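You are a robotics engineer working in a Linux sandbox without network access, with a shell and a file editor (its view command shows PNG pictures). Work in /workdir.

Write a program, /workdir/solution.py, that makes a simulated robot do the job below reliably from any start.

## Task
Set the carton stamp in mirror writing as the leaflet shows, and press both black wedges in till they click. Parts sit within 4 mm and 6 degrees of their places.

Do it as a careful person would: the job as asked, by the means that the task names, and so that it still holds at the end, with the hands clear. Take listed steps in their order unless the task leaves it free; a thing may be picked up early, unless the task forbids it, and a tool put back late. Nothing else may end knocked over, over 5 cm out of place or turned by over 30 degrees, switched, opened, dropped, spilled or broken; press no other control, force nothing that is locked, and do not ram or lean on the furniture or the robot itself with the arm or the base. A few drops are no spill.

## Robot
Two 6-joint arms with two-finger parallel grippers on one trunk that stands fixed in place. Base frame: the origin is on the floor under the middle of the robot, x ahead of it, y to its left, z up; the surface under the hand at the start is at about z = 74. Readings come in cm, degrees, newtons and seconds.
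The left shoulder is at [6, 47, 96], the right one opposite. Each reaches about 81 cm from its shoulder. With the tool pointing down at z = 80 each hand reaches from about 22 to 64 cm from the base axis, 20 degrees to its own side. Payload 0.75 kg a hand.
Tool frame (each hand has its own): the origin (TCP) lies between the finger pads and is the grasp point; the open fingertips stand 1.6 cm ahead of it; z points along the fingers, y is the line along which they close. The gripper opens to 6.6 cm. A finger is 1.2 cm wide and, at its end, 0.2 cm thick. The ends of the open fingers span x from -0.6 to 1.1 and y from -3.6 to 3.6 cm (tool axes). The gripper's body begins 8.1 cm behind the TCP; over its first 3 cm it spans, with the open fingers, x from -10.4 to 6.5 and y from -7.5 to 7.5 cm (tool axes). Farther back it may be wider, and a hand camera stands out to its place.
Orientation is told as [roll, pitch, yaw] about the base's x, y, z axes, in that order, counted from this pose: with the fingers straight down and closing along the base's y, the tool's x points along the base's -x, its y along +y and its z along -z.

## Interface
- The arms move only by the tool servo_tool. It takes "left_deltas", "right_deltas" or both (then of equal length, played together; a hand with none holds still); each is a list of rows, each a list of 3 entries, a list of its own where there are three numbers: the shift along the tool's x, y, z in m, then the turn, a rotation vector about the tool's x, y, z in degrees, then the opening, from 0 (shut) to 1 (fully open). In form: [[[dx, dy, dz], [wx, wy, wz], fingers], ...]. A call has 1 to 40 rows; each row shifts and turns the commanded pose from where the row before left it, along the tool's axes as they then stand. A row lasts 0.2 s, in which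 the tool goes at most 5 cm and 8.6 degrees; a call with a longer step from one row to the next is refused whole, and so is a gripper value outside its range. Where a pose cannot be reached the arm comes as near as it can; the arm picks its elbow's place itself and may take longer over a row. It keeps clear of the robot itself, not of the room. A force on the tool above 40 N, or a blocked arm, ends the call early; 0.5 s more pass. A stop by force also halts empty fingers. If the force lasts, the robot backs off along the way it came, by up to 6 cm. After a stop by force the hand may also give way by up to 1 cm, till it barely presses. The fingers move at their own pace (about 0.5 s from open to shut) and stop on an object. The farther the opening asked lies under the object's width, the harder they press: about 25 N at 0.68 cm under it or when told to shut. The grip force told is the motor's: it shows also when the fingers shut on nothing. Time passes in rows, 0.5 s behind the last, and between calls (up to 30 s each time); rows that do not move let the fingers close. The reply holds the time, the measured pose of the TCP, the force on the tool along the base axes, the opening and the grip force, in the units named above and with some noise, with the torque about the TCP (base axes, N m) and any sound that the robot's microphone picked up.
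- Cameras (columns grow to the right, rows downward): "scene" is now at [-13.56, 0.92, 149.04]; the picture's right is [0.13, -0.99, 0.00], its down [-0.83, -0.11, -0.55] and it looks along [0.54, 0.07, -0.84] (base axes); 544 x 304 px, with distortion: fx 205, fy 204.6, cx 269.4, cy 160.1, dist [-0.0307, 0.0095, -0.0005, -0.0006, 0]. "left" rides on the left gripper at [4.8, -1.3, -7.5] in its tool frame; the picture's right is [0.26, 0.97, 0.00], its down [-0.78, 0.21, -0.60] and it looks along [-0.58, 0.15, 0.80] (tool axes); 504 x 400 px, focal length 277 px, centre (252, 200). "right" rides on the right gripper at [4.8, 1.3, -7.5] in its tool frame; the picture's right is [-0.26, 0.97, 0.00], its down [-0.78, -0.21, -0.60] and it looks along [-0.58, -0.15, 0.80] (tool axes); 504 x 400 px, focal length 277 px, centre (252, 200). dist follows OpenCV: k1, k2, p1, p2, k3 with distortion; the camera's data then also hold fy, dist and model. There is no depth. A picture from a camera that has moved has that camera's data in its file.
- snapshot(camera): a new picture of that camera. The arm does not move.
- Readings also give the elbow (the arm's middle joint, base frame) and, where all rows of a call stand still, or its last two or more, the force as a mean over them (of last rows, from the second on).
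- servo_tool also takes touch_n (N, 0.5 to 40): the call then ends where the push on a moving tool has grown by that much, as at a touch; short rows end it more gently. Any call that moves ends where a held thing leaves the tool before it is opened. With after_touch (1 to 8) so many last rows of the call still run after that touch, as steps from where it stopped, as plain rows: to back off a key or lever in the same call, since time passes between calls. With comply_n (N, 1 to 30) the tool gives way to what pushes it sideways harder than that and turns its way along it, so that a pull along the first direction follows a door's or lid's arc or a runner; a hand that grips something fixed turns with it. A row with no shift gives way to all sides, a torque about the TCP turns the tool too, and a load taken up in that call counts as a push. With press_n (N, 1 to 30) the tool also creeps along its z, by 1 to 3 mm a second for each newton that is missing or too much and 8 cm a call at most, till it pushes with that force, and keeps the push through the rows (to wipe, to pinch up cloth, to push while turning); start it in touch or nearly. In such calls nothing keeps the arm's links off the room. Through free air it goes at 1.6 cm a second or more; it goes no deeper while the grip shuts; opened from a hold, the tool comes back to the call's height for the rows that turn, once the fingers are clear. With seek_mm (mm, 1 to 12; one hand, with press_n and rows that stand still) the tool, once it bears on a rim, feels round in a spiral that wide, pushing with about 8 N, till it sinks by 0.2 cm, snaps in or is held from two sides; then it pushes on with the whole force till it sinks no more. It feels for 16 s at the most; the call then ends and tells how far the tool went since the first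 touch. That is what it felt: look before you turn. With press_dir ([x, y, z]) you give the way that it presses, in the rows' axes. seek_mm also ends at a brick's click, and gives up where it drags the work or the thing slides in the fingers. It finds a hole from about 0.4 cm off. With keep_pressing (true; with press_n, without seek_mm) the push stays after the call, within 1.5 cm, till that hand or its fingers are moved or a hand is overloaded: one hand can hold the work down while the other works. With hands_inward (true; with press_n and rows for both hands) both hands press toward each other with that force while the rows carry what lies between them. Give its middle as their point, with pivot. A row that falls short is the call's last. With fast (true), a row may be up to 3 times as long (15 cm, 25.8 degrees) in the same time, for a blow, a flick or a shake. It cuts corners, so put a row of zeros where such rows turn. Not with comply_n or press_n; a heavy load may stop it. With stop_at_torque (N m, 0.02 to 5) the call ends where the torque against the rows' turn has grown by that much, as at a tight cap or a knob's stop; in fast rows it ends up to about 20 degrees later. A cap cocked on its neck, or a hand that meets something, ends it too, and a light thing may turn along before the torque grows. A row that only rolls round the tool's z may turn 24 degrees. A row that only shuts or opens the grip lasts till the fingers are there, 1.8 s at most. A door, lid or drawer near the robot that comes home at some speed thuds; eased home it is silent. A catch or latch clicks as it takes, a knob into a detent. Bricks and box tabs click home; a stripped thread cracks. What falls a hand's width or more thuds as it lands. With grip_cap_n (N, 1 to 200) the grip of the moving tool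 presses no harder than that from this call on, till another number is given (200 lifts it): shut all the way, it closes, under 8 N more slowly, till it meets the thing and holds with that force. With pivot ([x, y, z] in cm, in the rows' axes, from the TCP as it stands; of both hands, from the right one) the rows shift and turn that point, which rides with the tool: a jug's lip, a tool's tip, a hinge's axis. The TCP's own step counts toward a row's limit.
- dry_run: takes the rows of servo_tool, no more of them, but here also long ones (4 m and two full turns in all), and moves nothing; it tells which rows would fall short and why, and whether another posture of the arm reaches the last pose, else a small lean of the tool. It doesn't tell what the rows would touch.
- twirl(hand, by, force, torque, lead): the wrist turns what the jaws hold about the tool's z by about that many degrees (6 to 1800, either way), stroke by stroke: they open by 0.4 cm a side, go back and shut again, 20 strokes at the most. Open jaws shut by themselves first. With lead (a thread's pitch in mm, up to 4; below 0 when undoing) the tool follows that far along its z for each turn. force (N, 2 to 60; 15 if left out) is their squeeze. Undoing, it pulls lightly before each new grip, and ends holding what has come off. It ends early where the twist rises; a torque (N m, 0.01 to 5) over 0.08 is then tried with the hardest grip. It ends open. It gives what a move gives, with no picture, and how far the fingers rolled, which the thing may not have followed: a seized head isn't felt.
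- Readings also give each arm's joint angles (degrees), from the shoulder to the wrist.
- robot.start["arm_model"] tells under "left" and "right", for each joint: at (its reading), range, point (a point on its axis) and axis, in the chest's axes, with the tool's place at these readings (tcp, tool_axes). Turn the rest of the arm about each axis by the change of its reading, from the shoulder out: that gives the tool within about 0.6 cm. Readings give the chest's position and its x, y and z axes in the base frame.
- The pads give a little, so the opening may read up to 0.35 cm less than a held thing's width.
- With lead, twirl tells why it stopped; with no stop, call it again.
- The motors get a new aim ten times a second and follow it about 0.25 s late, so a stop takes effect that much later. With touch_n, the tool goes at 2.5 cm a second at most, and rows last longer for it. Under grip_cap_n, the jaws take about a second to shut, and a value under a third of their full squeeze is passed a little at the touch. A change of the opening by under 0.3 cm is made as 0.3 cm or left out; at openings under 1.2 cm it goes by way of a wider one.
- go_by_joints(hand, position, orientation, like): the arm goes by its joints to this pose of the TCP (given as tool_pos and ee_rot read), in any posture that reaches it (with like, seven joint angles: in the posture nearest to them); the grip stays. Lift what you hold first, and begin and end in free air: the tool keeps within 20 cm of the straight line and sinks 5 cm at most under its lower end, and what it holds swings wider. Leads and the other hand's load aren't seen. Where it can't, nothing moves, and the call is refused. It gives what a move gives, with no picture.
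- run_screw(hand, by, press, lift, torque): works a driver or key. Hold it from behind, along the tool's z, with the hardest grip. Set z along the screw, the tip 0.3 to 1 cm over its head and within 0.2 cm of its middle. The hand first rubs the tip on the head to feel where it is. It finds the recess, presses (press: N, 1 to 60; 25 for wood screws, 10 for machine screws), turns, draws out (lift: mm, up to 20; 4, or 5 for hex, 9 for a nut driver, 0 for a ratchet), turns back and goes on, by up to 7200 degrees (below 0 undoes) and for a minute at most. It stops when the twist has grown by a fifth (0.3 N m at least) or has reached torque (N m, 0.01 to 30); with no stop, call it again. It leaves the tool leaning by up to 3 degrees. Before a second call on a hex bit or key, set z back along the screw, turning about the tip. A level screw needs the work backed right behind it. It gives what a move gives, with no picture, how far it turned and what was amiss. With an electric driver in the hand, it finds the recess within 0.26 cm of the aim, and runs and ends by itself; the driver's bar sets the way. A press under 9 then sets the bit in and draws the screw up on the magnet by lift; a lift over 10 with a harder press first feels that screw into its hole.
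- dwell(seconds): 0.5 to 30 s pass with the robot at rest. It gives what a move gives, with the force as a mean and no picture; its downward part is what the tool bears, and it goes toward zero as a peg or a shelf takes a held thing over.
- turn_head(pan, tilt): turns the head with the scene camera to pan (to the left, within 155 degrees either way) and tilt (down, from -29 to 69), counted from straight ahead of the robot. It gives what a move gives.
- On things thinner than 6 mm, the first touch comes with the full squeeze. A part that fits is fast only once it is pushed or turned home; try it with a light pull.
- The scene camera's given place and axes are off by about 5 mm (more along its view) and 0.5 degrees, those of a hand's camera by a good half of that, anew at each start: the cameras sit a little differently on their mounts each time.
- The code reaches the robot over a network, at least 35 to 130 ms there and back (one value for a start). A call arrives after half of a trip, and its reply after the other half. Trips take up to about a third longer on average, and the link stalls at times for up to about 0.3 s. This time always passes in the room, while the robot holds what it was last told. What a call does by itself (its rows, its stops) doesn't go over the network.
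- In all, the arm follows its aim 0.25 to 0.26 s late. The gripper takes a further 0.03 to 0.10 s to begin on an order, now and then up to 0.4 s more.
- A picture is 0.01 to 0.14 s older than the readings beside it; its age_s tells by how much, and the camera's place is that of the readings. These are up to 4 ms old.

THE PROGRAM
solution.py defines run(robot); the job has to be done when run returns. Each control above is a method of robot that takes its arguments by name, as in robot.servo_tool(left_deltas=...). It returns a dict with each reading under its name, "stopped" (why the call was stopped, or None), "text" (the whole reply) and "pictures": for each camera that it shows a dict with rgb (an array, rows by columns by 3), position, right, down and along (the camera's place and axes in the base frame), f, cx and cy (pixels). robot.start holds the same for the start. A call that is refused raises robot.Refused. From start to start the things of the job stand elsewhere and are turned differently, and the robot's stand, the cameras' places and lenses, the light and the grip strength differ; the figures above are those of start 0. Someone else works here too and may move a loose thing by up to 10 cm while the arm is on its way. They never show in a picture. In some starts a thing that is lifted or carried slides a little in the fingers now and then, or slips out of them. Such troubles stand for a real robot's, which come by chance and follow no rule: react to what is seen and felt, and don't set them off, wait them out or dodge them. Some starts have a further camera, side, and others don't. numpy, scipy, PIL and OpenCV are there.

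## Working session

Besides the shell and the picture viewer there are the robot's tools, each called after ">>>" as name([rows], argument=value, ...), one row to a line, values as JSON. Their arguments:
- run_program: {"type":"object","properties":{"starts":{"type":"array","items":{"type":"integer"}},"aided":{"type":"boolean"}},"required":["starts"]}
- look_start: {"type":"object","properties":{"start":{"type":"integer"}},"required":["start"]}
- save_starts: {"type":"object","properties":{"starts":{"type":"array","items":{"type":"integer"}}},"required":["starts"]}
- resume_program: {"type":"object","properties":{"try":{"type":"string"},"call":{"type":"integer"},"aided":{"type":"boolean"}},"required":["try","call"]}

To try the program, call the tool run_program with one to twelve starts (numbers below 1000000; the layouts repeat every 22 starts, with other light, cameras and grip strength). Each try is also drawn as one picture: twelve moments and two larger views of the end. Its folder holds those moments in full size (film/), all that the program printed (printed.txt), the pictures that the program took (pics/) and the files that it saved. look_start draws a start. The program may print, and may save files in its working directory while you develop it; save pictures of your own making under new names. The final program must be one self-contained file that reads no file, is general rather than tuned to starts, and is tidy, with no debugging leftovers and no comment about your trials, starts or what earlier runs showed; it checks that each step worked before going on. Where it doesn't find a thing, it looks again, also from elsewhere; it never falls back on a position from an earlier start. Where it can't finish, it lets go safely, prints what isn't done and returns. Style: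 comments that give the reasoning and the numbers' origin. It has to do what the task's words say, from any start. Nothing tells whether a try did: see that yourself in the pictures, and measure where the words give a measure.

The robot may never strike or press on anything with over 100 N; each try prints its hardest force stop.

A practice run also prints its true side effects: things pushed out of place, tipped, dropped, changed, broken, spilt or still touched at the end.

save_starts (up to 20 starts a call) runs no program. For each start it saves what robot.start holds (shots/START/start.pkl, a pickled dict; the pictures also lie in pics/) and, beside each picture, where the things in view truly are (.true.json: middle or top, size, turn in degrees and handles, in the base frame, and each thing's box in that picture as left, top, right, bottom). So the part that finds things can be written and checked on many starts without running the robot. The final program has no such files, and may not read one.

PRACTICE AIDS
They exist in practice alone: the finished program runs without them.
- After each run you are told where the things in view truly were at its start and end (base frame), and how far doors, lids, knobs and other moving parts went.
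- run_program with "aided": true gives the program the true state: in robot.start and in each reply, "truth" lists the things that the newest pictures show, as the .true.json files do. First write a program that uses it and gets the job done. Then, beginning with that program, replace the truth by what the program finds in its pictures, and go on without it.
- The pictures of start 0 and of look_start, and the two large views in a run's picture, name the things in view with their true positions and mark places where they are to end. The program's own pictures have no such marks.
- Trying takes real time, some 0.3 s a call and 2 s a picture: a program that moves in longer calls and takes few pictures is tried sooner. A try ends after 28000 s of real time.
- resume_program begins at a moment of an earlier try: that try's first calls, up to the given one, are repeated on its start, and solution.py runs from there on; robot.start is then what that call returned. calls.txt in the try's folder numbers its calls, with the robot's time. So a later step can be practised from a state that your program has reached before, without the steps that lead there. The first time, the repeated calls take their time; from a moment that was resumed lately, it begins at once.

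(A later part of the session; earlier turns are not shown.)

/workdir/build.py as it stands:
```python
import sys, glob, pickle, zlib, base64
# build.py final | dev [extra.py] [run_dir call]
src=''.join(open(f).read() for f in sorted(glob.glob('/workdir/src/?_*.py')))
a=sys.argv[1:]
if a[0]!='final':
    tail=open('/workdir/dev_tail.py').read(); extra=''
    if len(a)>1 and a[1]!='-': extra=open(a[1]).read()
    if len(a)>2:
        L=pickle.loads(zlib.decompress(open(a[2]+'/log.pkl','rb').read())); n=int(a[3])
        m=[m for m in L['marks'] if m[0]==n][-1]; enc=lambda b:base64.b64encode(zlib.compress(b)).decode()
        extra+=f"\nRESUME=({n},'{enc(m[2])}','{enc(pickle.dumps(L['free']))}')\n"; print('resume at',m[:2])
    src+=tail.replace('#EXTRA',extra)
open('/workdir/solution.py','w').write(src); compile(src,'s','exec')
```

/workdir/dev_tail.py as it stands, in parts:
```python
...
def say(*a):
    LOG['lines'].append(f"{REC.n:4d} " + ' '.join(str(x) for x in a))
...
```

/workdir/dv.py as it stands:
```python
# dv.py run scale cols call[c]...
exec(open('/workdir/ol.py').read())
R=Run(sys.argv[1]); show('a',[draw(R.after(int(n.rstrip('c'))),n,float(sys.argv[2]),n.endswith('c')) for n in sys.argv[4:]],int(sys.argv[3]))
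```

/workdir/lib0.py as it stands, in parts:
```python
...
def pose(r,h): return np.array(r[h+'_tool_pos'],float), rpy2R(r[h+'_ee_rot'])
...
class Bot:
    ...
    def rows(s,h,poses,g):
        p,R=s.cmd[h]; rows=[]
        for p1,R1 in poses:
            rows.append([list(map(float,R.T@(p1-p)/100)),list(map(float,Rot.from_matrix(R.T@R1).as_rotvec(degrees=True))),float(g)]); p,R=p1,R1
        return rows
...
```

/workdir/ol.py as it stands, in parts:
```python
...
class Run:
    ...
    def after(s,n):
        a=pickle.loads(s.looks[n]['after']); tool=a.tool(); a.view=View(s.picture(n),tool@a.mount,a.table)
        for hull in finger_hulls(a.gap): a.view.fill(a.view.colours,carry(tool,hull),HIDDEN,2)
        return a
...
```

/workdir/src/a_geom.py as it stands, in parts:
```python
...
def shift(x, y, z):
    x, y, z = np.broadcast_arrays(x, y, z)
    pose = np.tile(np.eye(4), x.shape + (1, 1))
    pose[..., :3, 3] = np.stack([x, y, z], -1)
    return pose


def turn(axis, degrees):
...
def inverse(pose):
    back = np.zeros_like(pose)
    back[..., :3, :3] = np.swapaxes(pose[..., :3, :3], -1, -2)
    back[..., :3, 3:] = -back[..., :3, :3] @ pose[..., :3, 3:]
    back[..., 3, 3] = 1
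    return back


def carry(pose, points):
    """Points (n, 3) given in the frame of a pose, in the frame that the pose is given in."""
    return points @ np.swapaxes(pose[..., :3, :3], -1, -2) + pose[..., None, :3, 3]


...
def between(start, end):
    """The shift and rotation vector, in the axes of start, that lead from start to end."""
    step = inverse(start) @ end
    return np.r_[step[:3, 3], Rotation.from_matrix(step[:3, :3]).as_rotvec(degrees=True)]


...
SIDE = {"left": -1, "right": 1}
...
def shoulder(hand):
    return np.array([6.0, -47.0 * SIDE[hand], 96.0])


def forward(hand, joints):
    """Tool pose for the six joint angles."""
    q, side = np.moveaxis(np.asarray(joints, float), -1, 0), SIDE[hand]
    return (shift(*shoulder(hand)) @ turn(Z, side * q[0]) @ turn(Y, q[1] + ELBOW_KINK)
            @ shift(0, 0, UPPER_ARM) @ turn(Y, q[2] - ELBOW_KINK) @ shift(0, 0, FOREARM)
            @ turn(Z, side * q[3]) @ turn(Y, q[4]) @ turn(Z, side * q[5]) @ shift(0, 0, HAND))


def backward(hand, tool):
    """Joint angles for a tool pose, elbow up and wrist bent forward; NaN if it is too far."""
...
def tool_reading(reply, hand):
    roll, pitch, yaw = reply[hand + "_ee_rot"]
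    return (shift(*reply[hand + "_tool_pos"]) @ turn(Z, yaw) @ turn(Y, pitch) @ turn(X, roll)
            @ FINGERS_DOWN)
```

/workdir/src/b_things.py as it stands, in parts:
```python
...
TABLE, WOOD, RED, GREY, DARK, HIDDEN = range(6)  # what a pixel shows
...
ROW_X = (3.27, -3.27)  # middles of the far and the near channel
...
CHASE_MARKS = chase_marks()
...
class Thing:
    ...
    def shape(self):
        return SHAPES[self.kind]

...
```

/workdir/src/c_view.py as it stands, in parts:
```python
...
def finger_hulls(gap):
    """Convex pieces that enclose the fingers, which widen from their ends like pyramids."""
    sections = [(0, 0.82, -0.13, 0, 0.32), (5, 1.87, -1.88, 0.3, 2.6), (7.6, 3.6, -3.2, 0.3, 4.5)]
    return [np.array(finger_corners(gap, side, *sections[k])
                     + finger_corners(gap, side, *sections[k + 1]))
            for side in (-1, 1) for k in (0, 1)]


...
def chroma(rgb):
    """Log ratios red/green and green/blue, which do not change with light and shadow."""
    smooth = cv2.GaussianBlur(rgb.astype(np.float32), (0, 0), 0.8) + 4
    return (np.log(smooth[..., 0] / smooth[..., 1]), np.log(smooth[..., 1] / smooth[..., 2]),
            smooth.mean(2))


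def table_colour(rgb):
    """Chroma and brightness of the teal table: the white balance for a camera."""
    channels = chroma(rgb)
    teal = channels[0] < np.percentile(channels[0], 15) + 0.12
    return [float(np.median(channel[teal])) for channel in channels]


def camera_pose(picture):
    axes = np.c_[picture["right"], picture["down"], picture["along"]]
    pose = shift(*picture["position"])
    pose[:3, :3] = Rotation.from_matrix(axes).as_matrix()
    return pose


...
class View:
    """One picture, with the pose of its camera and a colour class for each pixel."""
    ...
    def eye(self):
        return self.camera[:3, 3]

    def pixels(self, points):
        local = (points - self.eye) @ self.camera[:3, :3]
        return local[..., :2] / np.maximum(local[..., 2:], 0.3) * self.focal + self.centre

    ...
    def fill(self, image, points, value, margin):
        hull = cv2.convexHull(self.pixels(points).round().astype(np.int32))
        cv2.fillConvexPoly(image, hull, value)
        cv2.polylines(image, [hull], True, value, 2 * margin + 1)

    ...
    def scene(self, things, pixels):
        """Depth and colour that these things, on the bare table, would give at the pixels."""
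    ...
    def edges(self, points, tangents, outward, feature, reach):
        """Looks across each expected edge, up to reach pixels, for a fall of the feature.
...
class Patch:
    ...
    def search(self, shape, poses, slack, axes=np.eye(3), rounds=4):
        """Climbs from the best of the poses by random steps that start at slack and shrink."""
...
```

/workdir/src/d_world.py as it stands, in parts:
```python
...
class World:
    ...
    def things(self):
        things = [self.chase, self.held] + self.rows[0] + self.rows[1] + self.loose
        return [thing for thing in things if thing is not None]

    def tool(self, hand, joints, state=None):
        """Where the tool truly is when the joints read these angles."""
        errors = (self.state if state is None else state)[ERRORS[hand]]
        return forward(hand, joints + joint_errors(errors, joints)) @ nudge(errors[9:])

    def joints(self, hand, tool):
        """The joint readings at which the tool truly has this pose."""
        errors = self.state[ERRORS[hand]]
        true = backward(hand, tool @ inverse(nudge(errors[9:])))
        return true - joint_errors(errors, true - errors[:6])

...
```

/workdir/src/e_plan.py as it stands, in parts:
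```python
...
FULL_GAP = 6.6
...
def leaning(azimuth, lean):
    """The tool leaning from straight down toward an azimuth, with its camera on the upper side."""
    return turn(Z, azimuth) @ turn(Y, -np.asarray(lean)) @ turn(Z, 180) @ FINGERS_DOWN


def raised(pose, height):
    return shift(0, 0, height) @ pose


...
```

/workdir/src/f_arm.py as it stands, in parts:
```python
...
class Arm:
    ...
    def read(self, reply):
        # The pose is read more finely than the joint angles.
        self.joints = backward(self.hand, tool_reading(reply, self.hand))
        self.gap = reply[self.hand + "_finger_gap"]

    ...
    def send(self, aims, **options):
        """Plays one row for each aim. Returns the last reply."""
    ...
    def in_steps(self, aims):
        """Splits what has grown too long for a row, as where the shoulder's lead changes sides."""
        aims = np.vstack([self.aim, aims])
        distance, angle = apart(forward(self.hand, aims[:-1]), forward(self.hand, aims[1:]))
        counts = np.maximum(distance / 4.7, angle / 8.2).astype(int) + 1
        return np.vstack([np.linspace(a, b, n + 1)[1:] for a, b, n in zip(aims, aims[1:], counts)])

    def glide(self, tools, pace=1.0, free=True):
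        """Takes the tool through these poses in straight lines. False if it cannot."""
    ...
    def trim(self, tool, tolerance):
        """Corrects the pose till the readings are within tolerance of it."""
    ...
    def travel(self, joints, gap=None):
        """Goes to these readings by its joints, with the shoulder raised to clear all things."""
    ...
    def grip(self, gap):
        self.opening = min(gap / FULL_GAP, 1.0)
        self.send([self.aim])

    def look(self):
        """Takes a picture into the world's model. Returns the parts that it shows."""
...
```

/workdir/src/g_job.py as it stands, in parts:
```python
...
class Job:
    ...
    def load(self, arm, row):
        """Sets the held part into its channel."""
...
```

```bash
cd /workdir; cat > t4.py <<'EOF'
exec(open('/workdir/ol.py').read())
import re
R=Run('011'); rows=[]
for l in R.L['lines']:
    m=re.search(r'aim-q \[([^\]]*)\]',l)
    if not m: continue
    n=int(l.split()[0]); d=R.calls[n][3]
    if d['stopped']: continue
    q=backward('left',tool_reading(d,'left')); T=forward('left',q)
    J=np.array([np.r_[T[:3,:3]@between(T,forward('left',q+e))[:3]/100,T[:3,:3]@np.radians(between(T,forward('left',q+e))[3:])] for e in .01*np.eye(6)])/np.radians(.01)
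    tau=-J@np.r_[d['left_wrist_force'],d['left_ft_torque']]
    e=np.array(m.group(1).split(),float); rows.append((e,tau)); print(e,tau)
e,tau=map(np.array,zip(*rows))
for j in (1,2,4): p=np.polyfit(e[:,j],tau[:,j],1); print(j,p[0]*57.3,-p[1]/p[0],tau[:,j]-np.polyval(p,e[:,j]))
EOF
python t4.py
```

```text
[-0.24 -0.32 -0.12  1.43  0.16 -1.61] [ 0.22  3.23  2.71  0.04  0.98 -0.02]
[-0.32  0.18  0.2   1.3   0.61 -1.49] [0.08 6.46 5.61 0.16 2.18 0.05]
[-0.26  0.8   0.54  1.24  0.92 -1.31] [-0.75  6.62  4.44  0.05  1.76  0.08]
[-0.28  1.4   0.93  1.34  1.1  -1.26] [-0.59  9.88  8.42  0.1   3.55  0.06]
[-0.25  1.96  1.29  1.22  1.56 -1.33] [-0.08 12.73 11.03  0.25  4.61  0.09]
[-0.26  2.5   1.6   1.32  2.28 -1.35] [ 0.18 16.1  15.74  0.21  6.68 -0.01]
[-0.32  3.13  1.98  1.61  2.23 -1.86] [-0.24 18.72 16.91  0.23  7.09  0.03]
1 254.41241532313273 -0.9938001099602681 [ 0.24  1.25 -1.34 -0.75 -0.39  0.59  0.41]
2 403.8406851981045 -0.3974668790196082 [ 0.75  1.4  -2.17 -0.94 -0.86  1.66  0.16]
4 167.86958926781924 -0.043543762011136834 [ 0.38  0.26 -1.06  0.2  -0.09 -0.13  0.43]
```

```bash
cd /workdir; cat > x2.py <<'EOF'
KP=np.array([1e9,255,400,1e9,168,1e9])
def dev_main(job):
    world=job.world; arm=job.arms['left']
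    top=carry(world.chase.pose,np.array([[ROW_X[0],8.87,3.5]]))[0]
    az=np.degrees(np.arctan2(*(top-shoulder('left'))[1::-1]))
    lean=np.arange(0,50,2.); tip=np.array([[0.35,0.3,1.6]])
    tools=shift(*top)@leaning(az,lean)@turn(Z,90)@shift(*-tip[0])
    k=np.argmax(world.joints('left',tools)[:,1]<55); tool=tools[k]; say('lean',lean[k],tool[2,:3])
    arm.travel(world.joints('left',raised(tool,2.5)),FULL_GAP); arm.look(); arm.grip(0)
    arm.glide([raised(tool,1),raised(tool,0)]); arm.trim(tool,0.15)
    q=arm.joints.copy()
    J=np.array([(carry(forward('left',q+d),tip)-carry(forward('left',q),tip))[0] for d in 0.01*np.eye(6)])/100/np.radians(0.01)
    C=np.degrees(J/KP[:,None]); aim=arm.aim; last=0; f=np.zeros(3)
    for F in [6,12,18,24,28,32,35,35,20,0]:
        aim=aim+C@[0,0,last-F]+0.6*C@(f-[0,0,last]); last=F
        r=arm.send(arm.in_steps([aim,aim,aim,aim])); f=np.array(r['left_wrist_force'])
        w=[t for t in REC.truth if 'wedge' in t['name'] and t['centre'][2]>76]
        say(F,'f',f,r['left_ft_torque'],'tip',carry(arm.tool(),tip)[0]-top,'aim-q',aim-arm.joints,[(t['centre'],t['tilt']) for t in w])
        if r['stopped']: break
    arm.glide([raised(tool,3)]); arm.grip(6.6); arm.look()
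    say([t for t in REC.truth if 'wedge' in t['name'] or 'chase' in t['name']])
EOF
python build.py dev x2.py runs/010_start0 220
```

```text
resume at (220, 'end')
```

>>> resume_program(try="010_start0", call=220, aided=true)

```text
start 0: the program ran to its end; ended at 566 s after 18 calls; force stops 0; side effects: none; picture: runs/012_start0/film.png
truly, at the start (base frame, cm): letter f block middle [37.9, 18.8, 75.2], turned -40.0 degrees; letter r block middle [27.3, 37.2, 75.2], turned 102.0 degrees; letter a block middle [43.4, 3.6, 75.2], turned -180.0 degrees; letter g block middle [45.2, -33.3, 75.2], turned -13.0 degrees; letter i block middle [33.8, 6.0, 75.2], turned -177.0 degrees; letter l block middle [44.0, 45.7, 75.2], turned 19.0 degrees; letter e block middle [38.3, -2.2, 75.2], turned 12.0 degrees; arrow block middle [43.5, 35.6, 75.2], turned 158.0 degrees; letter g block middle [49.4, 24.7, 75.2], turned -98.0 degrees; letter l block middle [34.3, 27.8, 75.2], turned -81.0 degrees; letter a block middle [65.4, 16.3, 75.2], turned 65.0 degrees; letter s block middle [66.2, 23.4, 75.2], turned 23.0 degrees; letter s block middle [39.4, -9.2, 75.2], turned -167.0 degrees; goblet block middle [57.5, -20.9, 75.2], turned 162.0 degrees; locking wedge middle [54.0, -32.8, 75.1], turned -161.0 degrees; locking wedge middle [30.0, -11.4, 75.1], turned -36.0 degrees
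truly, at the end (base frame, cm): letter f block middle [57.3, -3.8, 76.6], turned -90.0 degrees; letter r block middle [57.3, -1.2, 76.6], turned -90.0 degrees; letter a block middle [57.3, 1.8, 76.6], turned -90.0 degrees; letter g block middle [45.2, -33.3, 75.2], turned -13.0 degrees; letter i block middle [57.3, 7.1, 76.6], turned -90.0 degrees; letter l block middle [57.3, 8.9, 76.6], turned -90.0 degrees; letter e block middle [57.3, 11.3, 76.6], turned -90.0 degrees; arrow block middle [43.5, 35.6, 75.2], turned 158.0 degrees; letter g block middle [57.3, 4.9, 76.6], turned -90.0 degrees; letter l block middle [34.3, 27.8, 75.2], turned -81.0 degrees; letter a block middle [65.4, 16.3, 75.2], turned 65.0 degrees; letter s block middle [66.2, 23.4, 75.2], turned 23.0 degrees; letter s block middle [39.4, -9.2, 75.2], turned -167.0 degrees; goblet block middle [57.5, -20.9, 75.2], turned 162.0 degrees; locking wedge middle [54.0, -32.8, 75.1], turned -161.0 degrees; locking wedge middle [57.3, 13.9, 77.0], turned -90.0 degrees
calls 238 looks 2 t 565.8 cpu 1
```

```bash
cd /workdir; cat runs/012*/log.txt | cut -c1-400
```

```text
 220 lean 12.0 [-0.   -0.21 -0.98]
 223   look l L E we S A | 0.3s
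 224    grip 0 -> 0.0
 225    trim 0 True [-0.1   0.08 -0.02]
 226 6 f [-1.   2.1  1.2] [-0.22, -0.21, 0.0] tip [-0.04  0.1   0.02] aim-q [-0.01 -0.8  -0.17  0.21  0.18 -0.04] [([57.3, 13.9, 77.1], 0)]
 227 12 f [-8.   5.   8.6] [-0.18, -0.22, -0.02] tip [-0.11  0.11 -0.14] aim-q [-0.04  0.33  0.26  0.22  0.36 -0.07] [([57.3, 13.9, 77.1], 0)]
 228 18 f [ 5.2 -2.9 15.3] [0.08, 0.15, -0.05] tip [-0.19  0.17 -0.26] aim-q [-0.04  1.53  0.93  0.24  0.67 -0.18] [([57.3, 13.9, 77.0], 1)]
 229 24 f [-2.9  1.6 21.8] [-0.24, -0.32, -0.01] tip [-0.15  0.15 -0.28] aim-q [-0.04  2.38  1.19  0.24  0.63 -0.17] [([57.3, 13.9, 77.0], 0)]
 230 28 f [ 2.  -2.2 25.9] [-0.2, -0.14, -0.04] tip [-0.14  0.15 -0.29] aim-q [-0.04  3.16  1.56  0.27  0.84 -0.29] [([57.3, 13.9, 77.0], 0)]
 231 32 f [-11.1   7.4  27.4] [-0.28, -0.53, -0.05] tip [-0.15  0.16 -0.29] aim-q [-0.04  3.85  1.67  0.26  0.83 -0.28] [([57.3, 13.9, 77.0], 0)]
 232 35 f [ 4.  -1.4 36.1] [-0.26, -0.25, -0.02] tip [-0.15  0.16 -0.3 ] aim-q [-0.05  4.94  2.27  0.29  1.51 -0.4 ] [([57.3, 13.9, 77.0], 0)]
 233 35 f [ 2.  -1.3 34. ] [-0.25, -0.56, 0.06] tip [-0.14  0.15 -0.3 ] aim-q [ 0.03  4.73  2.18  0.05  1.3  -0.25] [([57.3, 13.9, 77.0], 0)]
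 234 20 f [ 23.  -14.9  26.3] [0.13, 0.18, 0.04] tip [-0.14  0.15 -0.29] aim-q [ 0.04  2.71  1.44  0.02  0.97 -0.13] [([57.3, 13.9, 77.0], 0)]
 235 0 f [ 5.5 -2.1  1. ] [0.11, 0.3, -0.01] tip [ 0.08 -0.02 -0.2 ] aim-q [-0.03 -1.11 -0.47  0.15  0.24 -0.24] [([57.3, 13.9, 77.0], 0)]
 237    grip 6.6 -> 6.57
 238   look l L E we S A | 0.2s
 238 [{'name': 'locking wedge', 'centre': [54.0, -32.8, 75.1], 'size': [2.2, 4.0, 3.2], 'yaw': -161.0, 'tilt': 90, 'foot_top_z': [74.0, 76.2]}, {'name': 'locking wedge', 'centre': [57.3, 13.9, 77.0], 'size': [2.2, 4.0, 3.2], 'yaw': -90.0, 'tilt': 0, 'foot_top_z': [75.4, 78.6]}]
```

```bash
cd /workdir; cat > t4.py <<'EOF'
exec(open('/workdir/ol.py').read())
R=Run('012')
std=set(R.calls[226][3])
for n,c in R.calls.items():
    ex=[l for l in c[3]['text'].split('\n') if not l.startswith(('left_','right_','t:','chest','head','left joints','right joints'))]
    print(n,c[1],set(c[3])-std,ex)
R=Run('010')
for n,c in R.calls.items():
    ex=[l for l in c[3]['text'].split('\n') if not l.startswith(('left_','right_','t:','chest','head','left joints','right joints'))]
    if ex and c[1]!='snapshot':print(n,c[1],ex)
EOF
python t4.py | cut -c1-300; python dv.py 012 1.5 2 223 238
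```

```text
221 servo_tool set() []
222 servo_tool set() []
223 snapshot {'truth', 'taken', 'pic'} ['taken']
224 servo_tool set() []
225 servo_tool set() []
226 servo_tool set() []
227 servo_tool set() []
228 servo_tool {'heard'} ['heard: snap']
229 servo_tool set() []
230 servo_tool set() []
231 servo_tool set() []
232 servo_tool set() []
233 servo_tool set() []
234 servo_tool set() []
235 servo_tool set() []
236 servo_tool set() []
237 servo_tool set() []
238 snapshot {'truth', 'taken', 'pic'} ['taken']
```

View /workdir/v/a.png

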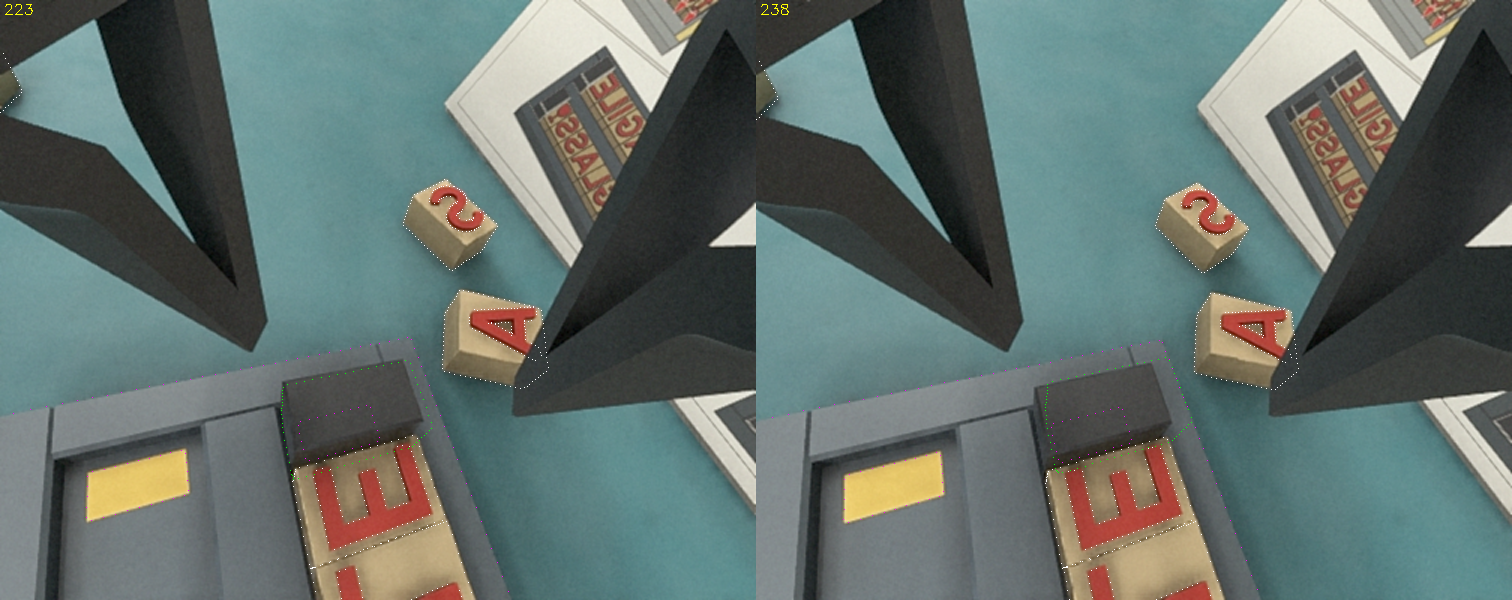

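```bash
cd /workdir; cat > t5.py <<'EOF'
exec(open('/workdir/ol.py').read())
F=[f for r in sys.argv[1:] for f in Run(r).L['follows'] if f['ok']]
rows=[]
for f in F:
    p=np.vstack([f['q0'],f['path']]); tgt=p[-1]; 
    d=tgt-(p[0] if len(f['path'])<12 else p[-11])
    if np.abs(d).max()<1e-6 or (np.abs(d)<1e-6).sum()>3: kind='travel'
    elif len(f['path'])==1: kind='trim'
    else: kind='glide' if f['free'] else 'contact'
    if kind=='travel': d=np.where(np.abs(d)<1e-6,tgt-f['q0'],d)
    e=forward(f['hand'],f['q'])[:3,3]-forward(f['hand'],tgt)[:3,3]
    rows.append((kind,d,f['q']-tgt,e,f['held']))
for k in ('travel','glide','trim','contact'):
    r=[x for x in rows if x[0]==k]; d=np.array([x[1] for x in r]); res=np.array([x[2] for x in r]); e=np.array([x[3] for x in r])
    print(k,len(r),'cart mean',e.mean(0),'sd',e.std(0))
    for lo,hi in ((-999,-.3),(-.3,-.04),(-.04,.04),(.04,.3),(.3,999)):
        print('  ',lo,hi,*[f"{res[m,j].mean():5.2f}±{res[m,j].std():4.2f}({m.sum():2d})" if (m:=(d[:,j]>lo)&(d[:,j]<=hi)).any() else ' '*14 for j in range(6)])
EOF
python t5.py 009 010
cat > t6.py <<'EOF'
exec(open('/workdir/ol.py').read())
from scipy.optimize import least_squares
# refit the marks with the cameras held by the chase's outline
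obs=[]
for r in ('009','010','012'):
  R=Run(r)
  for n in R.looks:
    a=R.after(n); W=a.world; v=a.view
    if W.chase is None or np.linalg.norm(v.eye-W.chase.place)>36: continue
    loc,tan,out=CHASE_MARKS; P=carry(W.chase.pose,loc); A=W.chase.pose[:3,:3]
    good,seen,nor=v.edges(P,tan@A.T,out@A.T,'yellow',4); dist=(P-v.eye)@v.camera[:3,2]
    for s in (-3,3): good&=v.scene(W.things(),v.pixels(P)+s*nor)[0]>dist-.4
    if good.sum()>5: obs.append((v,W.chase.pose,loc[good],out[good],seen[good],nor[good]))
def res(p):
    o=[]
    for v,T,loc,out,seen,nor in obs:
        g=np.where(loc[:,1]<0,0,np.where(loc[:,0]>0,1,2)); e=np.where(np.abs(out[:,0])>.5,out[:,0]>0,2+(out[:,1]>0)).astype(int)
        L=loc+np.abs(out)*p[g*5+e][:,None]+np.outer(p[g*5+4],[0,0,1])
        o.append(np.sum((v.pixels(carry(T,L))-seen)*nor,1)+p[15])
    return np.concatenate(o)
s=least_squares(res,np.zeros(16),loss='soft_l1',f_scale=.3); print(len(obs),res(s.x*0).std(),s.fun.std()); print(s.x[:15].reshape(3,5),s.x[15])
EOF
python t6.py
```

```text
travel 73 cart mean [-0.01  0.01  0.05] sd [0.1  0.09 0.24]
   -999 -0.3 -0.14±0.17(38)  0.01±0.18(20) -0.12±0.22(36)  0.15±0.26(40)  0.02±0.21(35) -0.21±0.29(39)
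   -0.3 -0.04                                                                                          
   -0.04 0.04                                                                                          
   0.04 0.3                                               1.07±0.00( 2) -0.02±0.00( 1)               
   0.3 999  0.02±0.10(35) -0.10±0.25(53)  0.16±0.21(37)  0.06±0.26(31) -0.06±0.25(37)  0.02±0.30(34)
glide 73 cart mean [ 0.01  0.01 -0.01] sd [0.09 0.08 0.14]
   -999 -0.3 -0.07±0.05( 6)  0.02±0.16(39) -0.14±0.17(14)  0.04±0.20(27) -0.01±0.20(35) -0.03±0.34(31)
   -0.3 -0.04  0.06±0.02( 2) -0.05±0.00( 1) -0.12±0.21(13) -0.01±0.15(11)                 0.10±0.13( 2)
   -0.04 0.04 -0.02±0.06(56)                 0.09±0.15(13)  0.07±0.00( 1)                 0.07±0.09( 2)
   0.04 0.3 -0.00±0.07( 5)                 0.05±0.22(22) -0.09±0.11( 3)                 0.01±0.17(10)
   0.3 999  0.05±0.09( 4) -0.02±0.13(33)  0.04±0.20(11) -0.02±0.29(31)  0.06±0.19(38) -0.03±0.24(28)
trim 27 cart mean [-0.02  0.   -0.04] sd [0.09 0.08 0.13]
   -999 -0.3  0.07±0.00( 1)                -0.05±0.27( 7) -0.13±0.19( 6) -0.15±0.18( 5)  0.06±0.19( 5)
   -0.3 -0.04 -0.01±0.06(10)  0.03±0.13( 9) -0.08±0.20( 8) -0.03±0.08( 8) -0.08±0.21( 8) -0.21±0.15( 7)
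   -0.04 0.04 -0.00±0.03( 9)  0.01±0.03( 5)  0.07±0.20( 3)  0.17±0.16( 4)  0.08±0.11( 3)  0.07±0.21( 3)
   0.04 0.3  0.01±0.08( 6) -0.00±0.08(12)  0.16±0.23( 7)  0.21±0.22( 5)  0.15±0.26( 8) -0.04±0.05( 4)
   0.3 999  0.07±0.00( 1) -0.04±0.00( 1)  0.34±0.06( 2)  0.07±0.09( 4) -0.15±0.13( 3)  0.10±0.23( 8)
contact 24 cart mean [0.04 0.   0.14] sd [0.11 0.09 0.19]
   -999 -0.3                               -0.02±0.20(12) -0.15±0.24(19)  0.09±0.21(13) -0.09±0.75( 3)
   -0.3 -0.04 -0.07±0.00( 1)                -0.10±0.21( 4) -0.09±0.10( 2) -0.03±0.00( 1)               
   -0.04 0.04 -0.02±0.05(11)                 0.00±0.00( 1)                                             
   0.04 0.3 -0.07±0.02( 4)  0.08±0.01( 2)  0.08±0.22( 4)                 0.25±0.00( 2)               
   0.3 999  0.03±0.05( 8) -0.16±0.17(22)  0.08±0.18( 3)  0.49±0.51( 3)  0.03±0.10( 8)  0.08±0.26(21)
55 0.2538999845307898 0.2209524607333285
[[-0.   -0.02  0.01 -0.    0.  ]
 [-0.01 -0.01  0.01  0.    0.01]
 [-0.01  0.    0.01 -0.    0.01]] 0.19602827205716636
```

```bash
cd /workdir; cat > t4.py <<'EOF'
exec(open('/workdir/ol.py').read())
for s in range(20):
    S=pickle.load(open(f'shots/{s}/start.pkl','rb')); o=[]
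    for h in SIDE:
        p=S['pictures'][h]; tb=table_colour(p['rgb']); m=inverse(tool_reading(S,h))@camera_pose(p); v=View(p,m,tb)
        k=np.zeros(v.colours.shape,'u1')
        for hull in finger_hulls(6.6)[::2]: v.fill(k,hull,1,0)
        k=cv2.erode(k,np.ones((15,15)))>0; w,y,b=chroma(p['rgb']); w=w-tb[0]; y=y-tb[1]; k&=(w>.2)&(b>20)
        o.append(f"tb {np.array(tb)} finger w {np.median(w[k]):.2f} y {np.median(y[k]):.2f} tint {np.percentile((w+y)[k],[10,50,90])}")
    print(s,*o)
for r in ('009','010'):
  R=Run(r)
  for n in list(R.looks)[:2]+[n for n in (42,60,104,177) if n in R.looks]:
    a=R.after(n); v=a.view; k=np.zeros(v.colours.shape,'u1'); v.fill(k,carry(a.world.chase.pose,a.world.chase.shape.corners),1,0); k=(cv2.erode(k,np.ones((9,9)))>0)&np.isin(v.colours,(GREY,DARK))
    w,y=v.features['warm'],2*v.features['yellow']; print(n,a.hand,'chase',np.median(w[k]).round(2),np.median(y[k]).round(2),np.percentile((w+y)[k],[10,50,80,90]))
EOF
python t4.py
```

```text
0 tb [-0.43 -0.01 82.57] finger w 0.37 y 0.04 tint [0.34 0.41 0.46] tb [-0.41  0.02 86.83] finger w 0.40 y 0.04 tint [0.39 0.45 0.49]
1 tb [ -0.39  -0.02 112.19] finger w 0.42 y 0.07 tint [0.43 0.49 0.54] tb [-0.34  0.04 98.42] finger w 0.42 y 0.06 tint [0.43 0.5  0.55]
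2 tb [-0.33  0.08 92.88] finger w 0.38 y 0.09 tint [0.34 0.47 0.54] tb [-0.36  0.08 99.87] finger w 0.40 y 0.07 tint [0.34 0.47 0.55]
3 tb [ -0.4    0.03 105.87] finger w 0.42 y 0.06 tint [0.45 0.48 0.53] tb [ -0.38   0.06 108.18] finger w 0.43 y 0.04 tint [0.42 0.48 0.51]
4 tb [-0.36  0.06 95.22] finger w 0.40 y 0.07 tint [0.4  0.46 0.53] tb [-0.35  0.08 77.96] finger w 0.43 y 0.05 tint [0.42 0.49 0.55]
5 tb [-0.39  0.05 87.03] finger w 0.38 y 0.05 tint [0.37 0.43 0.51] tb [-0.4   0.04 67.92] finger w 0.43 y 0.04 tint [0.41 0.47 0.54]
6 tb [-0.37  0.06 97.56] finger w 0.38 y 0.03 tint [0.31 0.4  0.47] tb [-0.38  0.03 73.43] finger w 0.38 y 0.02 tint [0.33 0.4  0.46]
7 tb [ -0.34   0.05 111.2 ] finger w 0.42 y 0.09 tint [0.44 0.51 0.58] tb [-0.39  0.04 80.36] finger w 0.43 y 0.08 tint [0.47 0.51 0.59]
8 tb [-0.4   0.   90.34] finger w 0.36 y 0.04 tint [0.33 0.4  0.46] tb [-0.37  0.04 86.12] finger w 0.42 y 0.05 tint [0.42 0.47 0.54]
9 tb [-0.42  0.   98.17] finger w 0.34 y -0.03 tint [0.24 0.31 0.36] tb [-0.45 -0.01 79.21] finger w 0.40 y -0.03 tint [0.27 0.36 0.5 ]
10 tb [-0.43 -0.02 91.73] finger w 0.37 y 0.01 tint [0.33 0.39 0.43] tb [-0.42 -0.   79.01] finger w 0.39 y 0.01 tint [0.35 0.4  0.47]
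11 tb [-0.37  0.02 93.33] finger w 0.40 y 0.04 tint [0.34 0.44 0.5 ] tb [-0.34  0.06 86.75] finger w 0.40 y 0.04 tint [0.4  0.44 0.48]
12 tb [-0.34 -0.01 99.48] finger w 0.39 y 0.07 tint [0.35 0.46 0.55] tb [-0.37  0.01 87.53] finger w 0.42 y 0.08 tint [0.43 0.5  0.61]
13 tb [-0.38  0.04 90.12] finger w 0.34 y 0.05 tint [0.31 0.4  0.47] tb [-0.38  0.07 84.07] finger w 0.38 y 0.06 tint [0.34 0.45 0.55]
14 tb [-0.32  0.06 97.79] finger w 0.40 y 0.08 tint [0.39 0.48 0.53] tb [-0.37  0.06 87.09] finger w 0.41 y 0.07 tint [0.39 0.48 0.55]
15 tb [ -0.36   0.01 125.08] finger w 0.38 y 0.04 tint [0.35 0.43 0.48] tb [ -0.37   0.03 107.48] finger w 0.40 y 0.04 tint [0.37 0.44 0.5 ]
16 tb [ -0.33   0.11 104.77] finger w 0.40 y 0.09 tint [0.31 0.49 0.54] tb [ -0.36   0.08 106.75] finger w 0.41 y 0.07 tint [0.41 0.48 0.55]
17 tb [ -0.37   0.03 102.21] finger w 0.38 y 0.04 tint [0.35 0.42 0.46] tb [-0.43 -0.01 77.46] finger w 0.38 y 0.03 tint [0.35 0.41 0.48]
18 tb [-0.4   0.01 87.09] finger w 0.37 y 0.03 tint [0.34 0.4  0.44] tb [-0.39  0.03 72.19] finger w 0.44 y 0.04 tint [0.39 0.48 0.57]
19 tb [-0.37  0.   96.78] finger w 0.37 y -0.03 tint [0.26 0.34 0.4 ] tb [-0.42 -0.02 97.22] finger w 0.39 y -0.03 tint [0.31 0.36 0.41]
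3 right chase 0.38 -0.0 [0.35 0.38 0.41 0.44]
6 left chase 0.34 -0.02 [0.29 0.32 0.34 0.37]
42 left chase 0.35 -0.01 [0.3  0.33 0.36 0.38]
60 left chase 0.35 -0.01 [0.3  0.34 0.37 0.38]
3 right chase 0.38 -0.0 [0.35 0.38 0.41 0.44]
6 left chase 0.34 -0.02 [0.29 0.32 0.34 0.36]
104 left chase 0.35 -0.01 [0.31 0.35 0.37 0.38]
177 left chase 0.35 -0.01 [0.31 0.34 0.36 0.38]
```

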